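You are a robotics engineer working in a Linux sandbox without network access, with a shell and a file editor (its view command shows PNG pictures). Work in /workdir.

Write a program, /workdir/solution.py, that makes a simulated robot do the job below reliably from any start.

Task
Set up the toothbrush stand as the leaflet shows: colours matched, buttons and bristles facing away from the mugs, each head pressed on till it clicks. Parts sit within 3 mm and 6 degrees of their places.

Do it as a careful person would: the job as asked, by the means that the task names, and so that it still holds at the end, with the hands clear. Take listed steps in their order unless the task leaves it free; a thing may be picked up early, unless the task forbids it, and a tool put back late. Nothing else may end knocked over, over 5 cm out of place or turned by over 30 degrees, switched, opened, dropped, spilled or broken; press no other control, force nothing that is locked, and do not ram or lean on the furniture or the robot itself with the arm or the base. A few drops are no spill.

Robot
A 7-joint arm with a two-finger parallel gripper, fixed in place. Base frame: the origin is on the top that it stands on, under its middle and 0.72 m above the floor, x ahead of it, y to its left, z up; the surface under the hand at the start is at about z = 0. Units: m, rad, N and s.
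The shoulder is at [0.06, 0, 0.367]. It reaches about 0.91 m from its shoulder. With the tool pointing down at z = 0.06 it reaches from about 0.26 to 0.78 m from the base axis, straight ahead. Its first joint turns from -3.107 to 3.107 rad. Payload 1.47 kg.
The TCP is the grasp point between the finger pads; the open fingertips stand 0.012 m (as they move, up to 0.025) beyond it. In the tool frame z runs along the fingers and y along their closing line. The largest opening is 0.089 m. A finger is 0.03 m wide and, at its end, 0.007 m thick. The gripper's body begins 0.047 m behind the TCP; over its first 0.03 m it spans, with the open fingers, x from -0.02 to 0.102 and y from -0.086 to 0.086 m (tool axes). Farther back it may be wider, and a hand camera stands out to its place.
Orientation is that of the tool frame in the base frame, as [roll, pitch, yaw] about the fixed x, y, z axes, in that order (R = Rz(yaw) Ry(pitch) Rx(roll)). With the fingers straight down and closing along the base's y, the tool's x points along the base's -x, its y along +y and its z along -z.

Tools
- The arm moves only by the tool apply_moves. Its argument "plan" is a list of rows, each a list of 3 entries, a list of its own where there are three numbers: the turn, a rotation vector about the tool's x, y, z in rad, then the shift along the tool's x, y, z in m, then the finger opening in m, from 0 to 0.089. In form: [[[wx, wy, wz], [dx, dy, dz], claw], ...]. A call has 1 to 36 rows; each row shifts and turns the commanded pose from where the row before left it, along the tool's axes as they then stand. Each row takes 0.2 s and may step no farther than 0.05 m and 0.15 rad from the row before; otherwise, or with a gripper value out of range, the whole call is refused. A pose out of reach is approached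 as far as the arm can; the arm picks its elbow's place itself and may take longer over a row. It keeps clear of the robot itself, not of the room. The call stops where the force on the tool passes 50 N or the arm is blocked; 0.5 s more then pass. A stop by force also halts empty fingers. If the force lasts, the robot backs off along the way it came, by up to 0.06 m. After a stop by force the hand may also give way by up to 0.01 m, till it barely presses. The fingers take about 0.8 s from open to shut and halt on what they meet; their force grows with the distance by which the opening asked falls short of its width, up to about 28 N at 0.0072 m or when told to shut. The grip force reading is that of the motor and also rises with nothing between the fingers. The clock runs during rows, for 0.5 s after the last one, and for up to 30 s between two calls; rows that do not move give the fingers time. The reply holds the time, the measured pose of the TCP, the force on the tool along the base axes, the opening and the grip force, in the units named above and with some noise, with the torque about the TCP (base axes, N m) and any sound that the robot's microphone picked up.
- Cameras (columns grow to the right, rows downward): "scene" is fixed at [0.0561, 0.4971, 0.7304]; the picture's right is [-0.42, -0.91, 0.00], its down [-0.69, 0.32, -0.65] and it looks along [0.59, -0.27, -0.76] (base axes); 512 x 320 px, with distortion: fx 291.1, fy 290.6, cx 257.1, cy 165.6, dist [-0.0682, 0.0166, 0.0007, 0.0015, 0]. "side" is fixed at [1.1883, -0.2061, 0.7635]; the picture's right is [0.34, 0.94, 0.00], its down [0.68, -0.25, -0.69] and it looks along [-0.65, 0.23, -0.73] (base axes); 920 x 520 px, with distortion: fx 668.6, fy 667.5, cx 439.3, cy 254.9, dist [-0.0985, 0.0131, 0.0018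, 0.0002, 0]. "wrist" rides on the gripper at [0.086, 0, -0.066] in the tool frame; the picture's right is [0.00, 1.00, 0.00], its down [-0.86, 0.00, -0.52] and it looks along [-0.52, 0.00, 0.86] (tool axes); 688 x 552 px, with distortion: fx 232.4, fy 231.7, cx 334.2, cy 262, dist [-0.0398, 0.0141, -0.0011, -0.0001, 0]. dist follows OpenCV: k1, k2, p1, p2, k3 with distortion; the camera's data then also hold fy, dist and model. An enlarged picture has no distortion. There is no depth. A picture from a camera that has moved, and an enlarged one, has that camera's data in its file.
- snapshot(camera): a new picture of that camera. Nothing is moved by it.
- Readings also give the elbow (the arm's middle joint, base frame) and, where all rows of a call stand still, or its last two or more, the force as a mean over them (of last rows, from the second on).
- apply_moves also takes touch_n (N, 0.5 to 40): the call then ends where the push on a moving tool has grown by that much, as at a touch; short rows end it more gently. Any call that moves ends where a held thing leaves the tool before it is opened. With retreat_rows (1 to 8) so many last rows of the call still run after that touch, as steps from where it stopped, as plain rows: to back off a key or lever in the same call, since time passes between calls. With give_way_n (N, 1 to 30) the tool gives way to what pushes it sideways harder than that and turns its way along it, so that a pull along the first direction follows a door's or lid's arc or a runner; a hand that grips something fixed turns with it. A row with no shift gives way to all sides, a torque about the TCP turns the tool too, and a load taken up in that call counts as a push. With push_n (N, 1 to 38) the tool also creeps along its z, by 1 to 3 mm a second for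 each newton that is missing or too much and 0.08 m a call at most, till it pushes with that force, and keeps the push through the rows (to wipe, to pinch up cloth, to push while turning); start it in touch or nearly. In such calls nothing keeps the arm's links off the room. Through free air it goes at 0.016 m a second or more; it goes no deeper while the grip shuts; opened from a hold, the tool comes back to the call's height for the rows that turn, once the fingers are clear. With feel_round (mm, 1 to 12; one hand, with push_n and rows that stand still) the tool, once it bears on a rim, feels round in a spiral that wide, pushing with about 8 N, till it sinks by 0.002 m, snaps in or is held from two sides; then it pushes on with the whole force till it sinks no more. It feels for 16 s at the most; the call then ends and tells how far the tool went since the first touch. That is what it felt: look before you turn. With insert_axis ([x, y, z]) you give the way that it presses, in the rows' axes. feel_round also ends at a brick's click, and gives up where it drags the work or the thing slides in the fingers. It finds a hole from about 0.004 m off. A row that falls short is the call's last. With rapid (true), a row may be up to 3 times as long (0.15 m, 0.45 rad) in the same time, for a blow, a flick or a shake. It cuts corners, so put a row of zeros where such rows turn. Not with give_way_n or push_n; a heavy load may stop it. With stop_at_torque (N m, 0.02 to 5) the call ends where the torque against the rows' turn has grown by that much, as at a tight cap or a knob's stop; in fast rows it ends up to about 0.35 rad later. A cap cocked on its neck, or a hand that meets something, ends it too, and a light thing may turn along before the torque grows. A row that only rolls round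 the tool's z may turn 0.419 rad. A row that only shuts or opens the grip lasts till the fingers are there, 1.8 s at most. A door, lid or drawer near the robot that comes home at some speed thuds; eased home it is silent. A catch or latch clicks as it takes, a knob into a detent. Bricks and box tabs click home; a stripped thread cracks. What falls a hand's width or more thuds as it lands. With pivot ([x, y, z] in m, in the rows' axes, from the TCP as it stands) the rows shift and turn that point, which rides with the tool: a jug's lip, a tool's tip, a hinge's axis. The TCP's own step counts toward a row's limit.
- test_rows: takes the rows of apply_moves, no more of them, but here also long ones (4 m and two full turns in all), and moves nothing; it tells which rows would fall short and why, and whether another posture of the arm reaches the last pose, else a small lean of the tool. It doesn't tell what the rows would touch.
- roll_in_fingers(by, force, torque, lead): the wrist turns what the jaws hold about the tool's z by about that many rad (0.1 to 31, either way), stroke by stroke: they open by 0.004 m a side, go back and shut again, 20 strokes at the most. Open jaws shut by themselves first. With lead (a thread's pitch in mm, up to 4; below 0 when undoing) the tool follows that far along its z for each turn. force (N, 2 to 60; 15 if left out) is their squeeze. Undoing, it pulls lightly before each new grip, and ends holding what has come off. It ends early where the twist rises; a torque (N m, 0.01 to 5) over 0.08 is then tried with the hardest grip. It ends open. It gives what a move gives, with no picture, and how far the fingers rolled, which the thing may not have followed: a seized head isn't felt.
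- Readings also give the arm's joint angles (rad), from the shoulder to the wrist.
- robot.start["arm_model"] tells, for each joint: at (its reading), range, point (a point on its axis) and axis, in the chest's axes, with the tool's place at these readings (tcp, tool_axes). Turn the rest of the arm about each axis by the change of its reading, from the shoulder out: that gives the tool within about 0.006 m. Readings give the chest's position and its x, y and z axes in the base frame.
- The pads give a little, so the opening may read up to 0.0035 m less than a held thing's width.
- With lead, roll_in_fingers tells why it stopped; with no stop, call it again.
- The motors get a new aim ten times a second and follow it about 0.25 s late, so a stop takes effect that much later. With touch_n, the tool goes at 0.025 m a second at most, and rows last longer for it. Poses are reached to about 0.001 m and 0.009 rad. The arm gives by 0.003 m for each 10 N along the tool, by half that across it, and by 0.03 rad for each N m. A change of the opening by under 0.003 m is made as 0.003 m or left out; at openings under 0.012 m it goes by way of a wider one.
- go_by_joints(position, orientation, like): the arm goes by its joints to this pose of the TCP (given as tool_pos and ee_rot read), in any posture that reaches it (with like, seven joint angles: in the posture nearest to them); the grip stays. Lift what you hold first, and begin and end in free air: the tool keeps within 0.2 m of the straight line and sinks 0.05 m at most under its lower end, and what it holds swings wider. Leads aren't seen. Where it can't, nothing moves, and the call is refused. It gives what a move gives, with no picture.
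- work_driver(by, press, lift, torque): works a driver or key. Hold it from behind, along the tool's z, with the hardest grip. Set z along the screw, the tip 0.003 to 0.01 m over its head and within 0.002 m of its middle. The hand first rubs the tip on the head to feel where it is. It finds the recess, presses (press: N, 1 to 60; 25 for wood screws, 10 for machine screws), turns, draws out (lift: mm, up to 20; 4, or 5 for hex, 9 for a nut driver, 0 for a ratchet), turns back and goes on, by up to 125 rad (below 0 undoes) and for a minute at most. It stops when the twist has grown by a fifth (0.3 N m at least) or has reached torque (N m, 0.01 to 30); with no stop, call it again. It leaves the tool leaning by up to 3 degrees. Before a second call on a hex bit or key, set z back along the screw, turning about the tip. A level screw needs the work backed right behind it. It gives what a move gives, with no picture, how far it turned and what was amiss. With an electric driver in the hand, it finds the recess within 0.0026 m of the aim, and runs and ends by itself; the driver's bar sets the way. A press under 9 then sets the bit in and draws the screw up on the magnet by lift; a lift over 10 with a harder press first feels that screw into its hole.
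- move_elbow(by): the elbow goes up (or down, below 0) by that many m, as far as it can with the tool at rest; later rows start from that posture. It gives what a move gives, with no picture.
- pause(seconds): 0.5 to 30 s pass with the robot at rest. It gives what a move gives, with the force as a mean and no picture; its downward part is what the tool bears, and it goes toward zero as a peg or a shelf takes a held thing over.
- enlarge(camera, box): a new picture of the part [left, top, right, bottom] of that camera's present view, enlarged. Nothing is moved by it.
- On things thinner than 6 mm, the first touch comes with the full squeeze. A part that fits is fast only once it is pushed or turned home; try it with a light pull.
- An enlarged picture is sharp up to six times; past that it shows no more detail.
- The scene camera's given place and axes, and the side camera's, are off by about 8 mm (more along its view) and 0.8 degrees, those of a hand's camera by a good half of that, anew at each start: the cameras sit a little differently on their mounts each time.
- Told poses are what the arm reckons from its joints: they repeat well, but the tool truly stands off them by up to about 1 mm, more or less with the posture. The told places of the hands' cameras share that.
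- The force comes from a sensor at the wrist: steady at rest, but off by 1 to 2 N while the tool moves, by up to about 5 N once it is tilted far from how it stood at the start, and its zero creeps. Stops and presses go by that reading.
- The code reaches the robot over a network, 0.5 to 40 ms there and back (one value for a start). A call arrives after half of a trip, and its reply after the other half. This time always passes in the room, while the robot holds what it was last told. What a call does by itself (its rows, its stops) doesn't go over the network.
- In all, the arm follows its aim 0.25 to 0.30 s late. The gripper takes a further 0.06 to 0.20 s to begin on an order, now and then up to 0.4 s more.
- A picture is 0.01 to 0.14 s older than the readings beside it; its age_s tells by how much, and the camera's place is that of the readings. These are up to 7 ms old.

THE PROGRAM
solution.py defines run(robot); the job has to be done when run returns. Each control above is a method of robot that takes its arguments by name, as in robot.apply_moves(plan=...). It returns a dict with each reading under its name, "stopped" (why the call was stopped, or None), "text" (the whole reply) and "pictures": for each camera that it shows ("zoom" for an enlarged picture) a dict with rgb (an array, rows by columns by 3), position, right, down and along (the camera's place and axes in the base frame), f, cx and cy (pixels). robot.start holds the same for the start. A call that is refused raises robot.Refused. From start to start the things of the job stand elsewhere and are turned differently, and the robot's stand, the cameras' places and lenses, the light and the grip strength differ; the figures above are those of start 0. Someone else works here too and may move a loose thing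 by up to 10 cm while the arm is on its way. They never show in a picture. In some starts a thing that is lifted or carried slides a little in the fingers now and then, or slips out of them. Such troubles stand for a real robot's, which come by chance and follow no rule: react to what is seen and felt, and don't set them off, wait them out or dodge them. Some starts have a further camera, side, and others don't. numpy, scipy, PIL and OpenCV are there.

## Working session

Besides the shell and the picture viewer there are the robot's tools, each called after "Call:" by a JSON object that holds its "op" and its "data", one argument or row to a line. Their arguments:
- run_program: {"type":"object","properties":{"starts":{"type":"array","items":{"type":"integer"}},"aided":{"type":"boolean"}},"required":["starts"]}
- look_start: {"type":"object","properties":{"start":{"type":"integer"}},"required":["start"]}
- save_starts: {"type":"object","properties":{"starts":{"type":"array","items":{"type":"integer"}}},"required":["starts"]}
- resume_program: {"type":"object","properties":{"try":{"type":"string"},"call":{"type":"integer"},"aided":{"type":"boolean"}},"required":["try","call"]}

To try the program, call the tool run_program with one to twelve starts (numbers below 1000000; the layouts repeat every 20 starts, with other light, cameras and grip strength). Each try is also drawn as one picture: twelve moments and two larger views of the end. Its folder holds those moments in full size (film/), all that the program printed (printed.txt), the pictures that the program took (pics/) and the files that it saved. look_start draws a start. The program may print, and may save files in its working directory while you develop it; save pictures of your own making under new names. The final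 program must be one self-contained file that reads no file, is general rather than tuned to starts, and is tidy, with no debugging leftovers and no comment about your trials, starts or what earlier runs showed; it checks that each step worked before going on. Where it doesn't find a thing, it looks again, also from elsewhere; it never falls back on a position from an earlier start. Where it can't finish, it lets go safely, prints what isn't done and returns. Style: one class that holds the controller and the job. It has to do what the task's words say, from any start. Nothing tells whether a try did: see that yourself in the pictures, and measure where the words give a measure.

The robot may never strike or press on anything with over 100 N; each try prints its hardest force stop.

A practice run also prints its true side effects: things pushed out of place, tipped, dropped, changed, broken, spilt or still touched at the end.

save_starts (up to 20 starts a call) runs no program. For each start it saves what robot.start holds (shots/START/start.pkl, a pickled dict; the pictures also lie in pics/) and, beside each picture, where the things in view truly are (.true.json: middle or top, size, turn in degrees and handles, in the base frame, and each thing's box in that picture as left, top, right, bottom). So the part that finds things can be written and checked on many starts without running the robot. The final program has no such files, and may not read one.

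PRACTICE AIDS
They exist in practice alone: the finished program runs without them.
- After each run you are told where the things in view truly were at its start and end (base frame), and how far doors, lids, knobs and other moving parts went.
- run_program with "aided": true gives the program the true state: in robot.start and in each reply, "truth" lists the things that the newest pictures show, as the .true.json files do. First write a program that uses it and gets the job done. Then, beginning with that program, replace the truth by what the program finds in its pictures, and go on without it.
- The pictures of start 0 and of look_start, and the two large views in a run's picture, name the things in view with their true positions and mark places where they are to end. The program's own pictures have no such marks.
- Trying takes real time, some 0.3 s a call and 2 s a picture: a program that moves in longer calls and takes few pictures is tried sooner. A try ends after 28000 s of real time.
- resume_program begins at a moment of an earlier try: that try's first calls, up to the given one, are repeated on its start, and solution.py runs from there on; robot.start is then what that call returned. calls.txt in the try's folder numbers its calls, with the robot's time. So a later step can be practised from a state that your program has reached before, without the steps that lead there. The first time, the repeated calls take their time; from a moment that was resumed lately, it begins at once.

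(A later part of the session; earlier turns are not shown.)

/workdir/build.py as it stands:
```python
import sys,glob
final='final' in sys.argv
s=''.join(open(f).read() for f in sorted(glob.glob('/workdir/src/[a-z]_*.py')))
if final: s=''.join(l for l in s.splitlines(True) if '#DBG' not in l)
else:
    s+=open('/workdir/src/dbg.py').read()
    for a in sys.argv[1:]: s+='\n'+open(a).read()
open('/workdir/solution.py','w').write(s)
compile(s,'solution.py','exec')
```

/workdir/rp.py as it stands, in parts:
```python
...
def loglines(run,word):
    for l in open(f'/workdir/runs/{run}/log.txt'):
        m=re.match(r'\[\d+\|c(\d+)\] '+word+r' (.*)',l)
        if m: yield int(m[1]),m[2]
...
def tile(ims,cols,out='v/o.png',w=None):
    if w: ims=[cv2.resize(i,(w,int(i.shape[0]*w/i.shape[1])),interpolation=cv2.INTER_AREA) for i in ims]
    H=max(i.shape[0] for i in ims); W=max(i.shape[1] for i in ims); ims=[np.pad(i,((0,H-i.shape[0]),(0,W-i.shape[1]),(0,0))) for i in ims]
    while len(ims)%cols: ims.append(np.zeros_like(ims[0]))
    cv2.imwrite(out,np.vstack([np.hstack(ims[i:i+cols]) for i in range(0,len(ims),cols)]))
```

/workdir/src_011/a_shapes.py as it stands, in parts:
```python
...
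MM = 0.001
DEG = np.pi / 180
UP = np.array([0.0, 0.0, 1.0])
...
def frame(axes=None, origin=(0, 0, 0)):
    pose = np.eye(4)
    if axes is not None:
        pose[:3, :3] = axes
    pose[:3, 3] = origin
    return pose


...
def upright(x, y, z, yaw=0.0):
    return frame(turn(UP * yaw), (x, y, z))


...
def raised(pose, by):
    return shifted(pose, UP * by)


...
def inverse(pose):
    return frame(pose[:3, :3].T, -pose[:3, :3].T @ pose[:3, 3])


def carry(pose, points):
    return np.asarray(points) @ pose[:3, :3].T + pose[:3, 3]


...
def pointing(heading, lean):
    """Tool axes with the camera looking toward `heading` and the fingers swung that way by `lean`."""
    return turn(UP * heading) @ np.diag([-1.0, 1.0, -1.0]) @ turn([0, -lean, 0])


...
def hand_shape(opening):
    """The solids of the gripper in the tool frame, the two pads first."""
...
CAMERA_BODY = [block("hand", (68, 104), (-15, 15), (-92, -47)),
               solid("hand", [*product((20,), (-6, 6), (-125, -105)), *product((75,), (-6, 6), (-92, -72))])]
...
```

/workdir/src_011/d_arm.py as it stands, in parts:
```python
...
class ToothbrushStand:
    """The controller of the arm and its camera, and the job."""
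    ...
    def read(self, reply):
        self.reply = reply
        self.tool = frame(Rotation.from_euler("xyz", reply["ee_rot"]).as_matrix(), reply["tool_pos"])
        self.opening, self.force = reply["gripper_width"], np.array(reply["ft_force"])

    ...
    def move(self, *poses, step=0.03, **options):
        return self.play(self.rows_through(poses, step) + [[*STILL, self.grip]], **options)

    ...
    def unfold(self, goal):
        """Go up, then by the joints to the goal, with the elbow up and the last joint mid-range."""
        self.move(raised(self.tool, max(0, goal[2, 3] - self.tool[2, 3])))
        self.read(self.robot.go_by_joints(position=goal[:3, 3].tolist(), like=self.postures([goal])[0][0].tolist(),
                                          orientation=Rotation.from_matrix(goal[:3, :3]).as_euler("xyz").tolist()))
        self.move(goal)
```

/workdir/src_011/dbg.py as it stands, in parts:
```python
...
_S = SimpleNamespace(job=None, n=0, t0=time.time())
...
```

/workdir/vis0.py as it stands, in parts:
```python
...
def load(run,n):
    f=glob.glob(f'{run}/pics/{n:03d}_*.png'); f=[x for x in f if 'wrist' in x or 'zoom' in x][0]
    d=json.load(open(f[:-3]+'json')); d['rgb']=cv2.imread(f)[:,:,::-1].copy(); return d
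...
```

View /workdir/v/o.png

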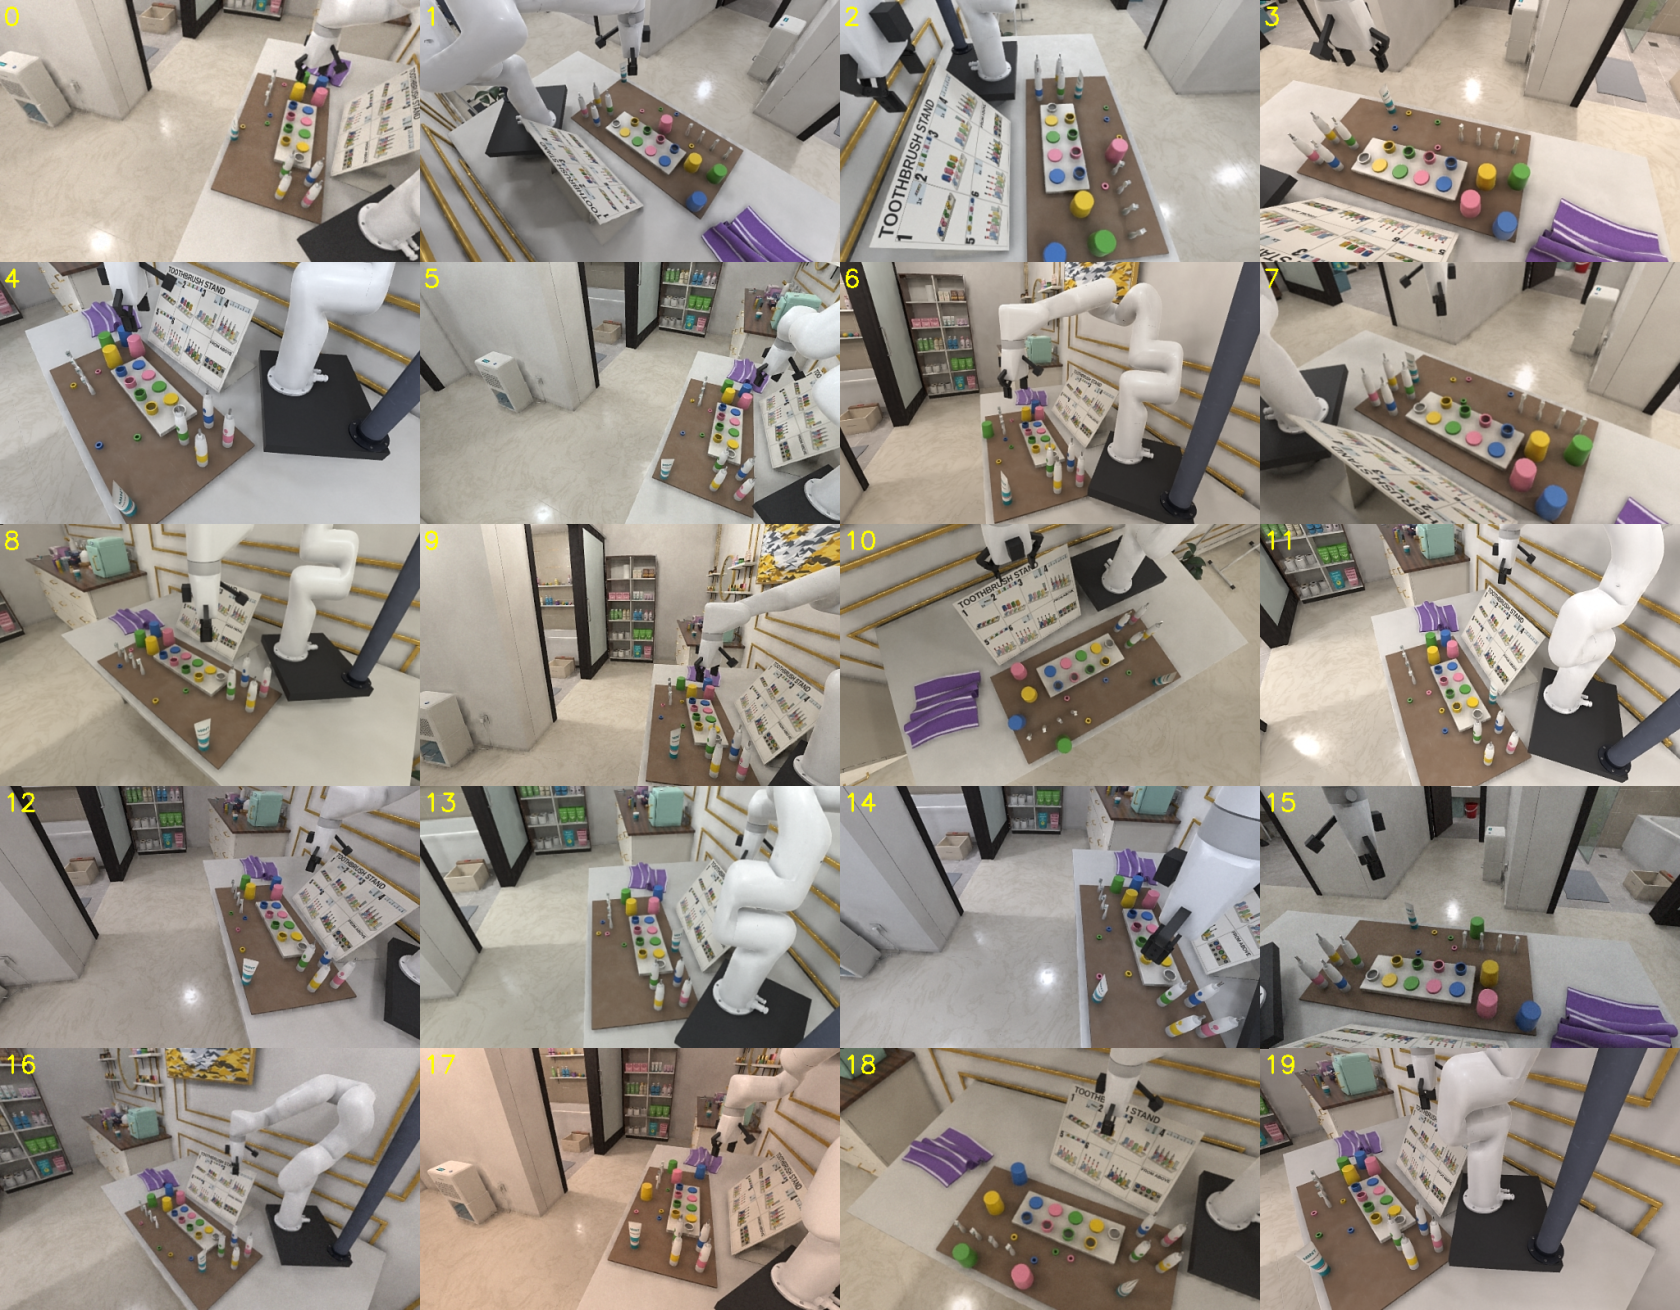

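```bash
cd /workdir && python3 -c "
from rp import *
L=pickle.load(open('layouts.pkl','rb'))
for s in (2,10,3):
    st,th=L[s]; print(s,[(k[:2],(inverse(st)@p)[:2,3].round(2).tolist()) for k,c,p in th])
"
cat > x_env.py <<'E'
def run(robot):
    j=ToothbrushStand(robot); j.grip=0.02
    spot=np.array([0.47,-0.26,0.008])
    solids=hand_shape(0.02)+CAMERA_BODY
    for heading,leans in ((np.pi/2,(0,-0.6,-0.8,-0.95,-1.1,-1.25,-1.4)),(-np.pi/2,(0.3,0.45,0.6,0.8,1.0))):
        j.unfold(frame(pointing(heading,0),spot+UP*0.25))
        for lean in leans:
            R=pointing(heading,lean); low=[(b.points@R.T)[:,2].min() for b in solids]
            tool=frame(R,spot-UP*min(low))
            j.move(raised(frame(R,j.tool[:3,3]),0)); j.move(raised(tool,0.03)); 
            j.move(raised(tool,-0.06),step=2*MM,touch_n=3)
            print(lean,'touch z',round((j.tool[2,3]-0.008)*1e3,1),'model',round(-min(low)*1e3,1),int(np.argmin(low)),'pads',round(-low[0]*1e3,1),j.force,j.reply['moment'],np.round(j.reply['joint angles'],1),(j.reply['stopped'] or '')[:30])
            if lean in (-1.1,0.8): robot.snapshot(camera='scene')
            j.move(raised(j.tool,0.07))
        j.move(frame(pointing(heading,0),spot+UP*0.25))
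E
python3 build.py x_env.py
```

```text
2 [('mu', [-0.31, 0.09]), ('ha', [0.24, 0.1]), ('ri', [0.11, -0.14]), ('mu', [-0.04, -0.13]), ('ha', [0.32, 0.1]), ('ri', [-0.14, -0.07]), ('mu', [-0.29, -0.02]), ('ha', [0.24, 0.02]), ('ri', [0.17, -0.15]), ('mu', [-0.19, 0.01]), ('ha', [0.32, 0.02]), ('ri', [0.03, -0.17]), ('tu', [0.24, -0.05]), ('he', [-0.1, -0.11]), ('he', [-0.16, -0.11]), ('he', [-0.22, -0.11]), ('he', [-0.28, -0.11])]
10 [('mu', [-0.3, -0.05]), ('ha', [0.24, 0.1]), ('ri', [0.08, -0.07]), ('mu', [-0.21, 0.12]), ('ha', [0.32, 0.1]), ('ri', [-0.09, -0.06]), ('mu', [-0.18, -0.19]), ('ha', [0.24, 0.02]), ('ri', [0.18, -0.08]), ('mu', [-0.22, 0.02]), ('ha', [0.32, 0.02]), ('ri', [-0.06, -0.17]), ('tu', [0.26, -0.17]), ('he', [-0.1, -0.11]), ('he', [-0.16, -0.11]), ('he', [-0.22, -0.11]), ('he', [-0.28, -0.11])]
3 [('mu', [-0.29, 0.13]), ('ha', [0.24, 0.1]), ('ri', [0.14, -0.09]), ('mu', [-0.19, 0.1]), ('ha', [0.32, 0.1]), ('ri', [-0.04, -0.06]), ('mu', [-0.31, -0.01]), ('ha', [0.24, 0.02]), ('ri', [0.01, -0.16]), ('mu', [-0.22, 0.02]), ('ha', [0.32, 0.02]), ('ri', [0.13, -0.17]), ('tu', [0.2, -0.17]), ('he', [-0.1, -0.11]), ('he', [-0.16, -0.11]), ('he', [-0.22, -0.11]), ('he', [-0.28, -0.11])]
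```

```bash
cd /workdir && tail -3 runs/011_start1/calls.txt && cat >> src/dbg.py <<'E'
def resumed(robot, start):
    fake = SimpleNamespace(start=pickle.load(open(f'/workdir/shots/{start}/start.pkl', 'rb')))
    j = ToothbrushStand(fake); j.robot = robot; robot_start = fake.start
    j.read(robot.pause(seconds=0.5)); _S.job = j
    return j
E
cat > x_env.py <<'E'
def run(robot):
    j=resumed(robot,1); j.grip=0.02
    st=upright(0.5209,-0.0589,0.008,134.8*DEG)
    spot=carry(st,(0.02,-0.14,0))
    solids=hand_shape(0.02)+CAMERA_BODY
    j.move(raised(j.tool,0.05))
    for heading,leans in ((134.8*DEG,(0,-0.6,-0.8,-0.95,-1.1,-1.25,-1.4)),(-45.2*DEG,(0.3,0.45,0.6,0.8,1.0))):
        j.unfold(frame(pointing(heading,0),spot+UP*0.33))
        j.move(frame(pointing(heading,0),spot+UP*0.12))
        for lean in leans:
            R=pointing(heading,lean); low=[(b.points@R.T)[:,2].min() for b in solids]
            tool=frame(R,spot-UP*min(low))
            j.move(raised(frame(R,j.tool[:3,3]),0)); j.move(raised(tool,0.03)); 
            j.move(raised(tool,-0.06),step=2*MM,touch_n=3)
            print(lean,'touch z',round((j.tool[2,3]-0.008)*1e3,1),'model',round(-min(low)*1e3,1),int(np.argmin(low)),'pads',round(-low[0]*1e3,1),j.force,j.reply['moment'],np.round(j.reply['joint angles'],1),(j.reply['stopped'] or '')[:30])
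            if lean in (-1.1,0.8): robot.snapshot(camera='scene')
            j.move(raised(j.tool,0.07))
        j.move(frame(pointing(heading,0),spot+UP*0.12)); j.move(frame(pointing(heading,0),spot+UP*0.33))
E
python3 build.py x_env.py; ls shots/1
```

```text
412 705.6 s apply_moves
413 705.6 s enlarge
414 707.0 s apply_moves
pics
start.pkl
```

Call:
{"op": "resume_program", "data": {
  "try": "runs/011_start1",
  "call": 414
}}

```text
start 1: the program ran to its end; ended at 830 s after 64 calls; force stops 0; side effects: none; picture: runs/012_start1/film.png
truly, at the start (base frame, m): blue tooth mug middle [0.632, -0.347, 0.044], turned 136.0 degrees; blue toothbrush handle middle [0.279, 0.039, 0.084], turned 140.0 degrees; blue marker ring middle [0.649, 0.064, 0.013], turned -145.0 degrees; pink tooth mug middle [0.581, -0.009, 0.044], turned 51.0 degrees; pink toothbrush handle middle [0.223, 0.096, 0.084], turned 152.0 degrees; pink marker ring middle [0.489, 0.096, 0.013], turned 50.0 degrees; green tooth mug middle [0.733, -0.254, 0.044], turned 9.0 degrees; green toothbrush handle middle [0.339, 0.099, 0.084], turned 149.0 degrees; green marker ring middle [0.579, 0.1, 0.013], turned -64.0 degrees; yellow tooth mug middle [0.654, -0.201, 0.044], turned 133.0 degrees; yellow toothbrush handle middle [0.283, 0.156, 0.084], turned 118.0 degrees; yellow marker ring middle [0.677, -0.112, 0.013], turned -71.0 degrees; stand-up toothpaste middle [0.415, 0.32, 0.068], turned 33.0 degrees; brush head middle [0.8, -0.175, 0.046], turned 156.0 degrees; brush head middle [0.758, -0.133, 0.046], turned 121.0 degrees; brush head middle [0.715, -0.09, 0.046], turned 149.0 degrees
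truly, at the end (base frame, m): blue tooth mug middle [0.55, -0.178, 0.062], turned 147.0 degrees; blue toothbrush handle middle [0.596, -0.133, 0.101], turned 135.0 degrees; blue marker ring middle [0.597, -0.133, 0.153], turned -171.0 degrees; pink tooth mug middle [0.5, -0.129, 0.062], turned 40.0 degrees; pink toothbrush handle middle [0.547, -0.083, 0.101], turned 135.0 degrees; pink marker ring middle [0.547, -0.083, 0.153], turned 22.0 degrees; green tooth mug middle [0.452, -0.079, 0.062], turned 129.0 degrees; green toothbrush handle middle [0.498, -0.033, 0.101], turned 136.0 degrees; green marker ring middle [0.498, -0.033, 0.153], turned -73.0 degrees; yellow tooth mug middle [0.401, -0.03, 0.062], turned -180.0 degrees; yellow toothbrush handle middle [0.447, 0.016, 0.101], turned 135.0 degrees; yellow marker ring middle [0.447, 0.016, 0.153], turned -53.0 degrees; stand-up toothpaste middle [0.365, 0.016, 0.086], turned -45.0 degrees; brush head middle [0.598, -0.132, 0.196], turned 134.0 degrees; brush head middle [0.448, 0.018, 0.196], turned 132.0 degrees; brush head middle [0.499, -0.032, 0.196], turned 147.0 degrees
0 touch z 25.0 model 26.0 0 pads 26.0 [ 0.5 -0.3  0.3] [0.03, 0.12, 0.0] [ 0.1  0.8 -0.   1.9  0.   0.5  0.9] stopped in row 17: the force o
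-0.6 touch z 28.8 model 28.8 0 pads 28.8 [-0.2 -0.4  2. ] [0.03, 0.05, 0.02] [ 0.9  0.9 -0.7  2.1 -0.5  0.1  1.8] stopped in row 18: the force o
-0.8 touch z 28.3 model 27.4 0 pads 27.4 [-0.3  0.2  1.2] [0.08, 0.06, 0.02] [ 1.1  1.1 -0.9  2.1 -0.5 -0.   2. ] stopped in row 17: the force o
-0.95 touch z 26.8 model 25.7 0 pads 25.7 [ 0.2 -0.6  0.8] [0.08, 0.03, 0.06] [ 1.3  1.3 -1.   2.1 -0.4  0.   2.1] stopped in row 17: the force o
-1.1 touch z 24.6 model 26.2 7 pads 23.4 [-0.4 -0.1  1.1] [0.07, 0.05, 0.06] [ 1.4  1.5 -1.   2.1 -0.3  0.1  2.1] stopped in row 18: the force o
-1.25 touch z 26.2 model 39.3 7 pads 21.2 [-0.4 -1.   0.7] [0.1, 0.07, 0.13] [ 1.5  1.6 -1.   2.1 -0.2  0.2  2.2] stopped in row 23: the force o
-1.4 touch z 40.2 model 51.5 7 pads 18.5 [-0.3 -1.   0.3] [0.04, 0.03, 0.13] [ 1.6  1.8 -1.1  2.  -0.2  0.3  2.3] stopped in row 22: the force o
0.3 touch z 28.5 model 28.7 0 pads 28.7 [ 0.4 -0.2  0.4] [0.03, 0.07, -0.01] [ 0.4  0.7 -0.2  2.  -0.4  0.3 -1.8] stopped in row 17: the force o
0.45 touch z 29.0 model 29.1 0 pads 29.1 [ 0.1 -0.7  0.9] [0.1, 0.07, 0.01] [ 0.6  0.8 -0.4  2.1 -0.6  0.2 -1.5] stopped in row 17: the force o
0.6 touch z 29.1 model 28.8 0 pads 28.8 [-0.1 -0.5  1.5] [0.09, 0.09, 0.0] [ 0.8  0.9 -0.6  2.1 -0.8  0.1 -1.2] stopped in row 17: the force o
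0.8 touch z 28.2 model 41.9 8 pads 27.4 [ 0.  -0.6  0.7] [0.11, 0.06, 0.04] [ 1.1  1.1 -0.9  2.1 -0.9  0.1 -0.8] stopped in row 24: the force o
1.0 touch z 44.5 model 62.1 8 pads 25.0 [-1.1 -0.7  1.3] [0.16, 0.08, 0.15] [ 1.2  1.2 -1.   2.1 -1.   0.2 -0.6] stopped in row 25: the force o
```

```bash
cd /workdir && ls runs/012_start1/pics | tail; python3 -c "
from rp import *
fs=sorted(glob.glob('runs/012_start1/pics/*scene.png'))[-2:]
tile([cv2.resize(cv2.imread(f),None,fx=1.6,fy=1.6) for f in fs],2)
"; cat runs/011_start*/log.txt | grep -o "q \[[^]]*\]" | python3 -c "
import sys,numpy as np
q=np.array([eval(l[2:]) for l in sys.stdin]); print(np.percentile(q,[0,1,50,99,100],axis=0).round(2))"
```

```text
485_scene.json
485_scene.png
517_scene.json
517_scene.png
[[-1.8 -0.9 -2.2  0.7 -1.1  0.2 -2.7]
 [-0.9 -0.6 -1.9  1.  -0.4  0.3 -2.1]
 [ 0.1  0.4 -0.2  2.1  0.1  0.7 -0.5]
 [ 1.3  1.2  0.4  3.   0.8  1.3  1.9]
 [ 1.8  1.5  1.1  3.1  1.   1.6  3. ]]
```

View /workdir/v/o.png

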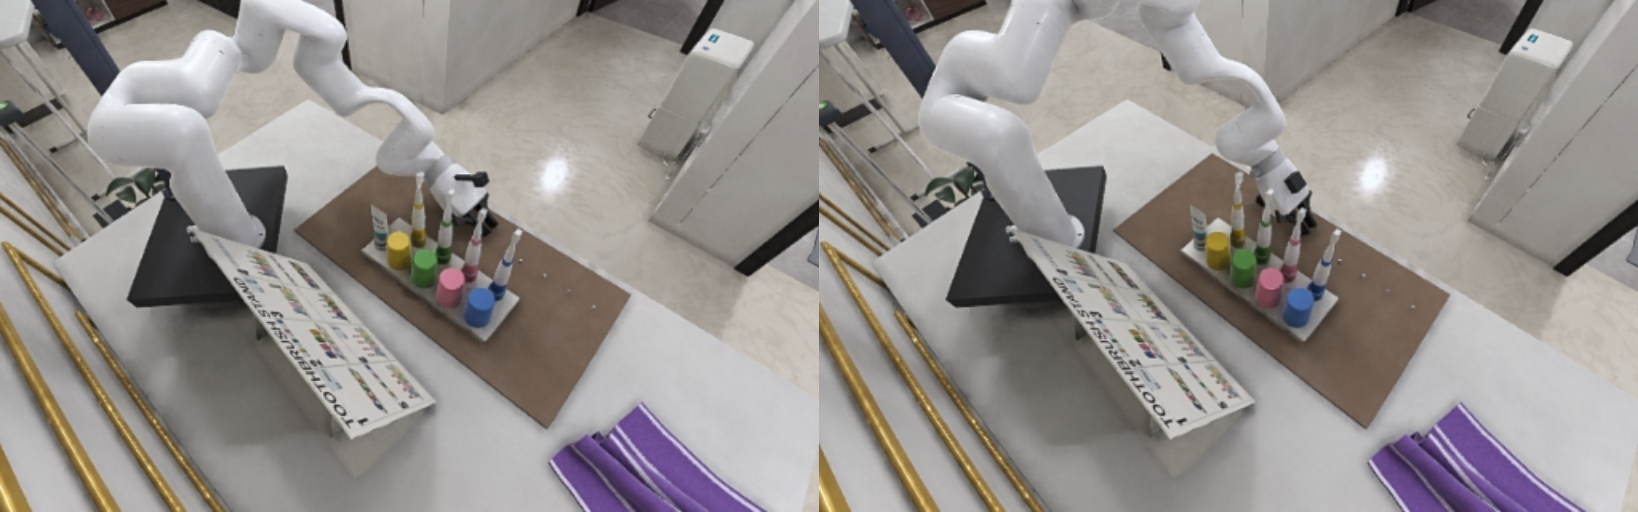

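```bash
cd /workdir && ls runs/011_start1 | grep -v "^d[0-9]"; grep -h "placed" runs/011_start1/log.txt | cut -c1-150; for s in 0 1 2 4 5 6 7 8; do grep -h " search " runs/011_start$s/log.txt | awk '{k=($3=="head"||$3=="tube")?$3" "$4:$4" "$5; printf "%s, ",k}' | sed 's/handle/ha/g;s/ring/r/g;s/mug/m/g'; echo; done; grep -h "placed head" runs/011_start[02578]/log.txt | cut -c1-150
```

```text
calls.txt
film
film.png
log.txt
pics
printed.txt
solution.py
states.pkl
[79|c39] placed blue mug 0.71 0.48 (549.7,-179.0,25.5) yaw 1.8 tilt 0.2 d[-0.4, -0.2, -0.1] r[-0.2, -0.0, 1.7]
[112|c60] placed pink mug 1.0 0.73 (500.6,-129.6,26.5) yaw -14.1 tilt 0.2 d[-0.2, -0.4, 0.8] r[-0.1, 0.0, 0.8]
[145|c79] placed yellow mug 0.8 0.58 (401.5,-30.7,25.7) yaw 47.6 tilt 0.4 d[-0.5, -0.2, 0.1] r[-0.0, -0.4, 2.5]
[175|c98] placed green mug 0.65 0.49 (451.7,-79.5,26.1) yaw 120.0 tilt 0.2 d[0.4, 0.1, 0.3] r[-0.0, 0.2, -0.2]
[205|c118] placed tube 0.27 0.4 (365.5,15.2,25.9) yaw -45.0 tilt 0.4 d[-0.6, -0.2, 0.3] r[0.1, -0.4, -0.1]
[240|c137] placed yellow handle 0.85 0.87 (447.1,15.7,25.4) yaw 135.2 tilt 0.2 d[-1.2, 0.2, -0.3] r[0.2, -0.0, 0.2]
[274|c157] placed green handle 0.82 0.83 (498.5,-34.0,25.6) yaw 134.9 tilt 0.1 d[1.0, 0.0, -0.3] r[0.1, -0.1, -0.2]
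[311|c177] placed pink handle 0.84 0.83 (547.0,-83.5,25.2) yaw 134.9 tilt 0.3 d[-0.1, -0.2, -0.6] r[0.2, -0.2, -0.2]
[348|c197] placed blue handle 0.83 0.85 (596.6,-133.7,25.4) yaw 135.0 tilt 0.2 d[-0.3, -0.9, -0.4] r[0.1, -0.1, -0.1]
[391|c217] placed yellow ring 1.0 0.83 (446.9,15.0,148.1) yaw 12.6 tilt 0.3 d[-0.0, -0.4, 0.7] r[0.1, 0.1, -2.6]
[430|c237] placed blue ring 0.93 0.77 (597.1,-133.9,147.7) yaw -28.3 tilt 0.7 d[0.5, 0.1, 0.6] r[-0.1, 0.7, 1.6]
[461|c256] placed green ring 1.0 0.82 (498.5,-33.9,148.1) yaw -12.4 tilt 0.3 d[0.2, 0.2, 0.8] r[-0.2, 0.2, 2.5]
[494|c276] placed pink ring 1.0 0.83 (547.8,-83.6,148.0) yaw -29.6 tilt 0.5 d[1.0, -0.2, 1.0] r[0.0, 0.7, 0.3]
[548|c306] placed head 0.53 0.79 (447.4,15.4,157.7) yaw 133.1 tilt 0.3 d[0.7, 0.0, 0.6] r[0.1, 0.0, -2.1]
[602|c339] placed head 0.66 0.78 (498.0,-34.4,157.2) yaw 145.8 tilt 0.7 d[-0.3, -0.2, 0.0] r[0.2, 0.5, 10.6]
[649|c369] placed head 0.29 0.84 (596.7,-134.2,157.3) yaw 134.1 tilt 0.4 d[0.2, -0.1, 0.2] r[-0.0, -0.4, -1.0]
[706|c412] placed head 0.62 0.7 (547.4,-83.4,157.6) yaw 138.7 tilt 0.6 d[0.2, 0.2, 0.4] r[0.2, 0.4, 3.5]
m 1.68, m 1.54, m 1.66, m 1.63, ha 1.54, ha 1.4, ha 1.6, ha 1.5, r 1.81, r 1.68, r 1.76, r 1.69, tube 1.36, head 1.41, head 1.37, head 1.3, head 0.94, tube 0.8, tube 0.8, 
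m 1.8, m 1.27, m 1.69, m 1.69, ha 1.51, ha 1.21, ha 1.57, ha 1.28, r 1.77, r 1.48, r 1.55, r 1.84, tube 1.4, head 1.33, head 1.21, head 1.2, head 0.88, 
m 1.71, m 1.4, m 1.72, m 1.68, ha 1.59, ha 1.17, ha 1.5, ha 1.28, r 1.76, r 1.61, r 1.6, r 1.6, tube 1.51, head 1.27, head 1.27, head 1.2, head 1.08, m 1.37, tube 0.8, tube 0.8, r 0.8, m 0.8, m 0.8, head 1.48, head 1.5, head 1.52, 
m 1.55, m 1.28, m 1.45, m 1.65, ha 1.45, ha 1.23, ha 1.55, ha 1.25, r 1.81, r 1.45, r 1.67, r 1.52, tube 1.4, head 1.23, head 1.16, head 1.1, head 0.88, r 0.8, r 0.8, tube 0.8, tube 0.8, ha 0.8, ha 0.8, r 0.8, m 0.8, m 0.8, m 0.8, m 0.8, m 0.8, m 0.8, 
m 1.57, m 1.55, m 1.57, m 1.69, ha 1.49, ha 1.3, ha 1.66, ha 1.46, r 1.8, r 1.58, r 1.86, r 1.49, tube 1.41, head 1.39, head 1.29, head 1.16, head 1.02, tube 0.8, m 0.8, m 0.8, 
m 1.55, m 1.6, m 1.74, m 1.69, ha 1.63, ha 1.29, ha 1.64, ha 1.44, r 1.74, r 1.77, r 1.86, r 1.51, tube 1.53, head 1.49, head 1.42, head 1.34, head 0.97, m 1.5, tube 0.8, tube 0.8, head 0.8, 
m 1.55, m 1.44, m 1.68, m 1.7, ha 1.51, ha 1.14, ha 1.57, ha 1.24, r 1.78, r 1.48, r 1.85, r 1.47, tube 1.52, head 1.23, head 1.17, head 1.16, head 0.98, tube 0.8, tube 0.8, r 0.8, r 0.8, m 0.8, m 0.8, 
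m 1.73, m 1.49, m 1.71, m 1.68, ha 1.52, ha 1.23, ha 1.56, ha 1.5, r 1.86, r 1.66, r 1.77, r 1.48, tube 1.47, head 1.41, head 1.32, head 1.2, head 1.05, ha 0.8, head 0.82, head 1.31, r 0.8, head 0.8, 
[560|c306] placed head 0.49 0.86 (446.4,15.8,157.7) yaw 133.1 tilt 0.3 d[0.4, -0.4, 0.6] r[0.1, 0.0, -2.2]
[619|c346] placed head 0.64 0.82 (496.5,-34.3,157.0) yaw 136.8 tilt 0.3 d[0.1, -0.1, -0.0] r[-0.0, 0.1, 1.5]
[677|c387] placed head 0.27 0.76 (594.4,-133.0,159.0) yaw 134.7 tilt 1.0 d[-0.6, -0.2, 2.4] r[-0.3, -0.7, -0.6]
[730|c424] placed head 0.65 0.79 (545.3,-83.2,157.2) yaw 137.3 tilt 0.7 d[0.2, 0.1, 0.1] r[0.2, 0.4, 2.0]
[714|c405] placed head 0.67 0.85 (327.1,-274.9,156.3) yaw 81.2 tilt 0.4 d[0.0, -0.6, -0.3] r[-0.3, -0.0, -8.6]
[768|c440] placed head 0.66 0.78 (327.7,-345.5,156.5) yaw 91.6 tilt 0.6 d[-0.1, 0.0, 0.1] r[0.5, 0.2, 1.8]
[941|c531] placed head 0.66 0.77 (329.0,-415.7,156.7) yaw 96.0 tilt 0.5 d[-0.0, -0.4, 0.5] r[0.4, -0.1, 6.3]
[644|c367] placed head 0.65 0.82 (460.5,72.2,156.7) yaw 125.1 tilt 0.8 d[0.2, -0.4, -0.5] r[0.1, -0.6, -9.8]
[715|c404] placed head 0.56 0.77 (411.8,121.8,156.7) yaw 132.6 tilt 0.3 d[-0.3, 0.0, -0.3] r[0.1, -0.1, -2.3]
[763|c434] placed head 0.82 0.83 (511.3,22.4,156.7) yaw 135.5 tilt 0.3 d[0.2, -0.6, -0.7] r[0.1, -0.1, 0.6]
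[806|c463] placed head 0.65 0.79 (559.9,-27.3,157.7) yaw 136.5 tilt 0.1 d[0.2, -0.1, 0.4] r[-0.3, 0.0, 1.6]
[747|c421] placed head 0.61 0.88 (497.7,-34.7,157.6) yaw 129.0 tilt 0.4 d[-0.0, 0.3, 0.5] r[0.3, 0.1, -5.6]
[806|c465] placed head 0.56 0.88 (597.1,-133.5,157.1) yaw 135.1 tilt 0.4 d[0.1, 0.3, 0.5] r[0.0, -0.2, 0.5]
[881|c449] placed head 0.49 0.74 (412.3,50.2,156.5) yaw 131.7 tilt 0.1 d[-0.2, -0.4, -0.1] r[-0.0, 0.3, -3.5]
[926|c477] placed head 0.6 0.82 (561.4,-98.4,156.3) yaw 135.3 tilt 0.3 d[0.3, 0.2, -0.5] r[0.1, -0.0, 0.1]
```

```bash
cd /workdir && python3 - <<'E'
from rp import *
ns=[n for n,l in loglines('011_start1','placed') if l.startswith('head')]
ls=[n for n,l in loglines('011_start1','load') if l.startswith('head')]
print(ns,ls)
ims=[cv2.imread(f'runs/011_start1/d{n:03d}.jpg') for n in ns+[max(m for m in ls if m<n) for n in ns]]
tile(ims,4,w=440)
E
```

```text
[306, 339, 369, 412] [285, 287, 290, 294, 315, 317, 320, 324, 347, 349, 352, 356, 378, 380, 383, 386, 389, 393, 396, 400]
```

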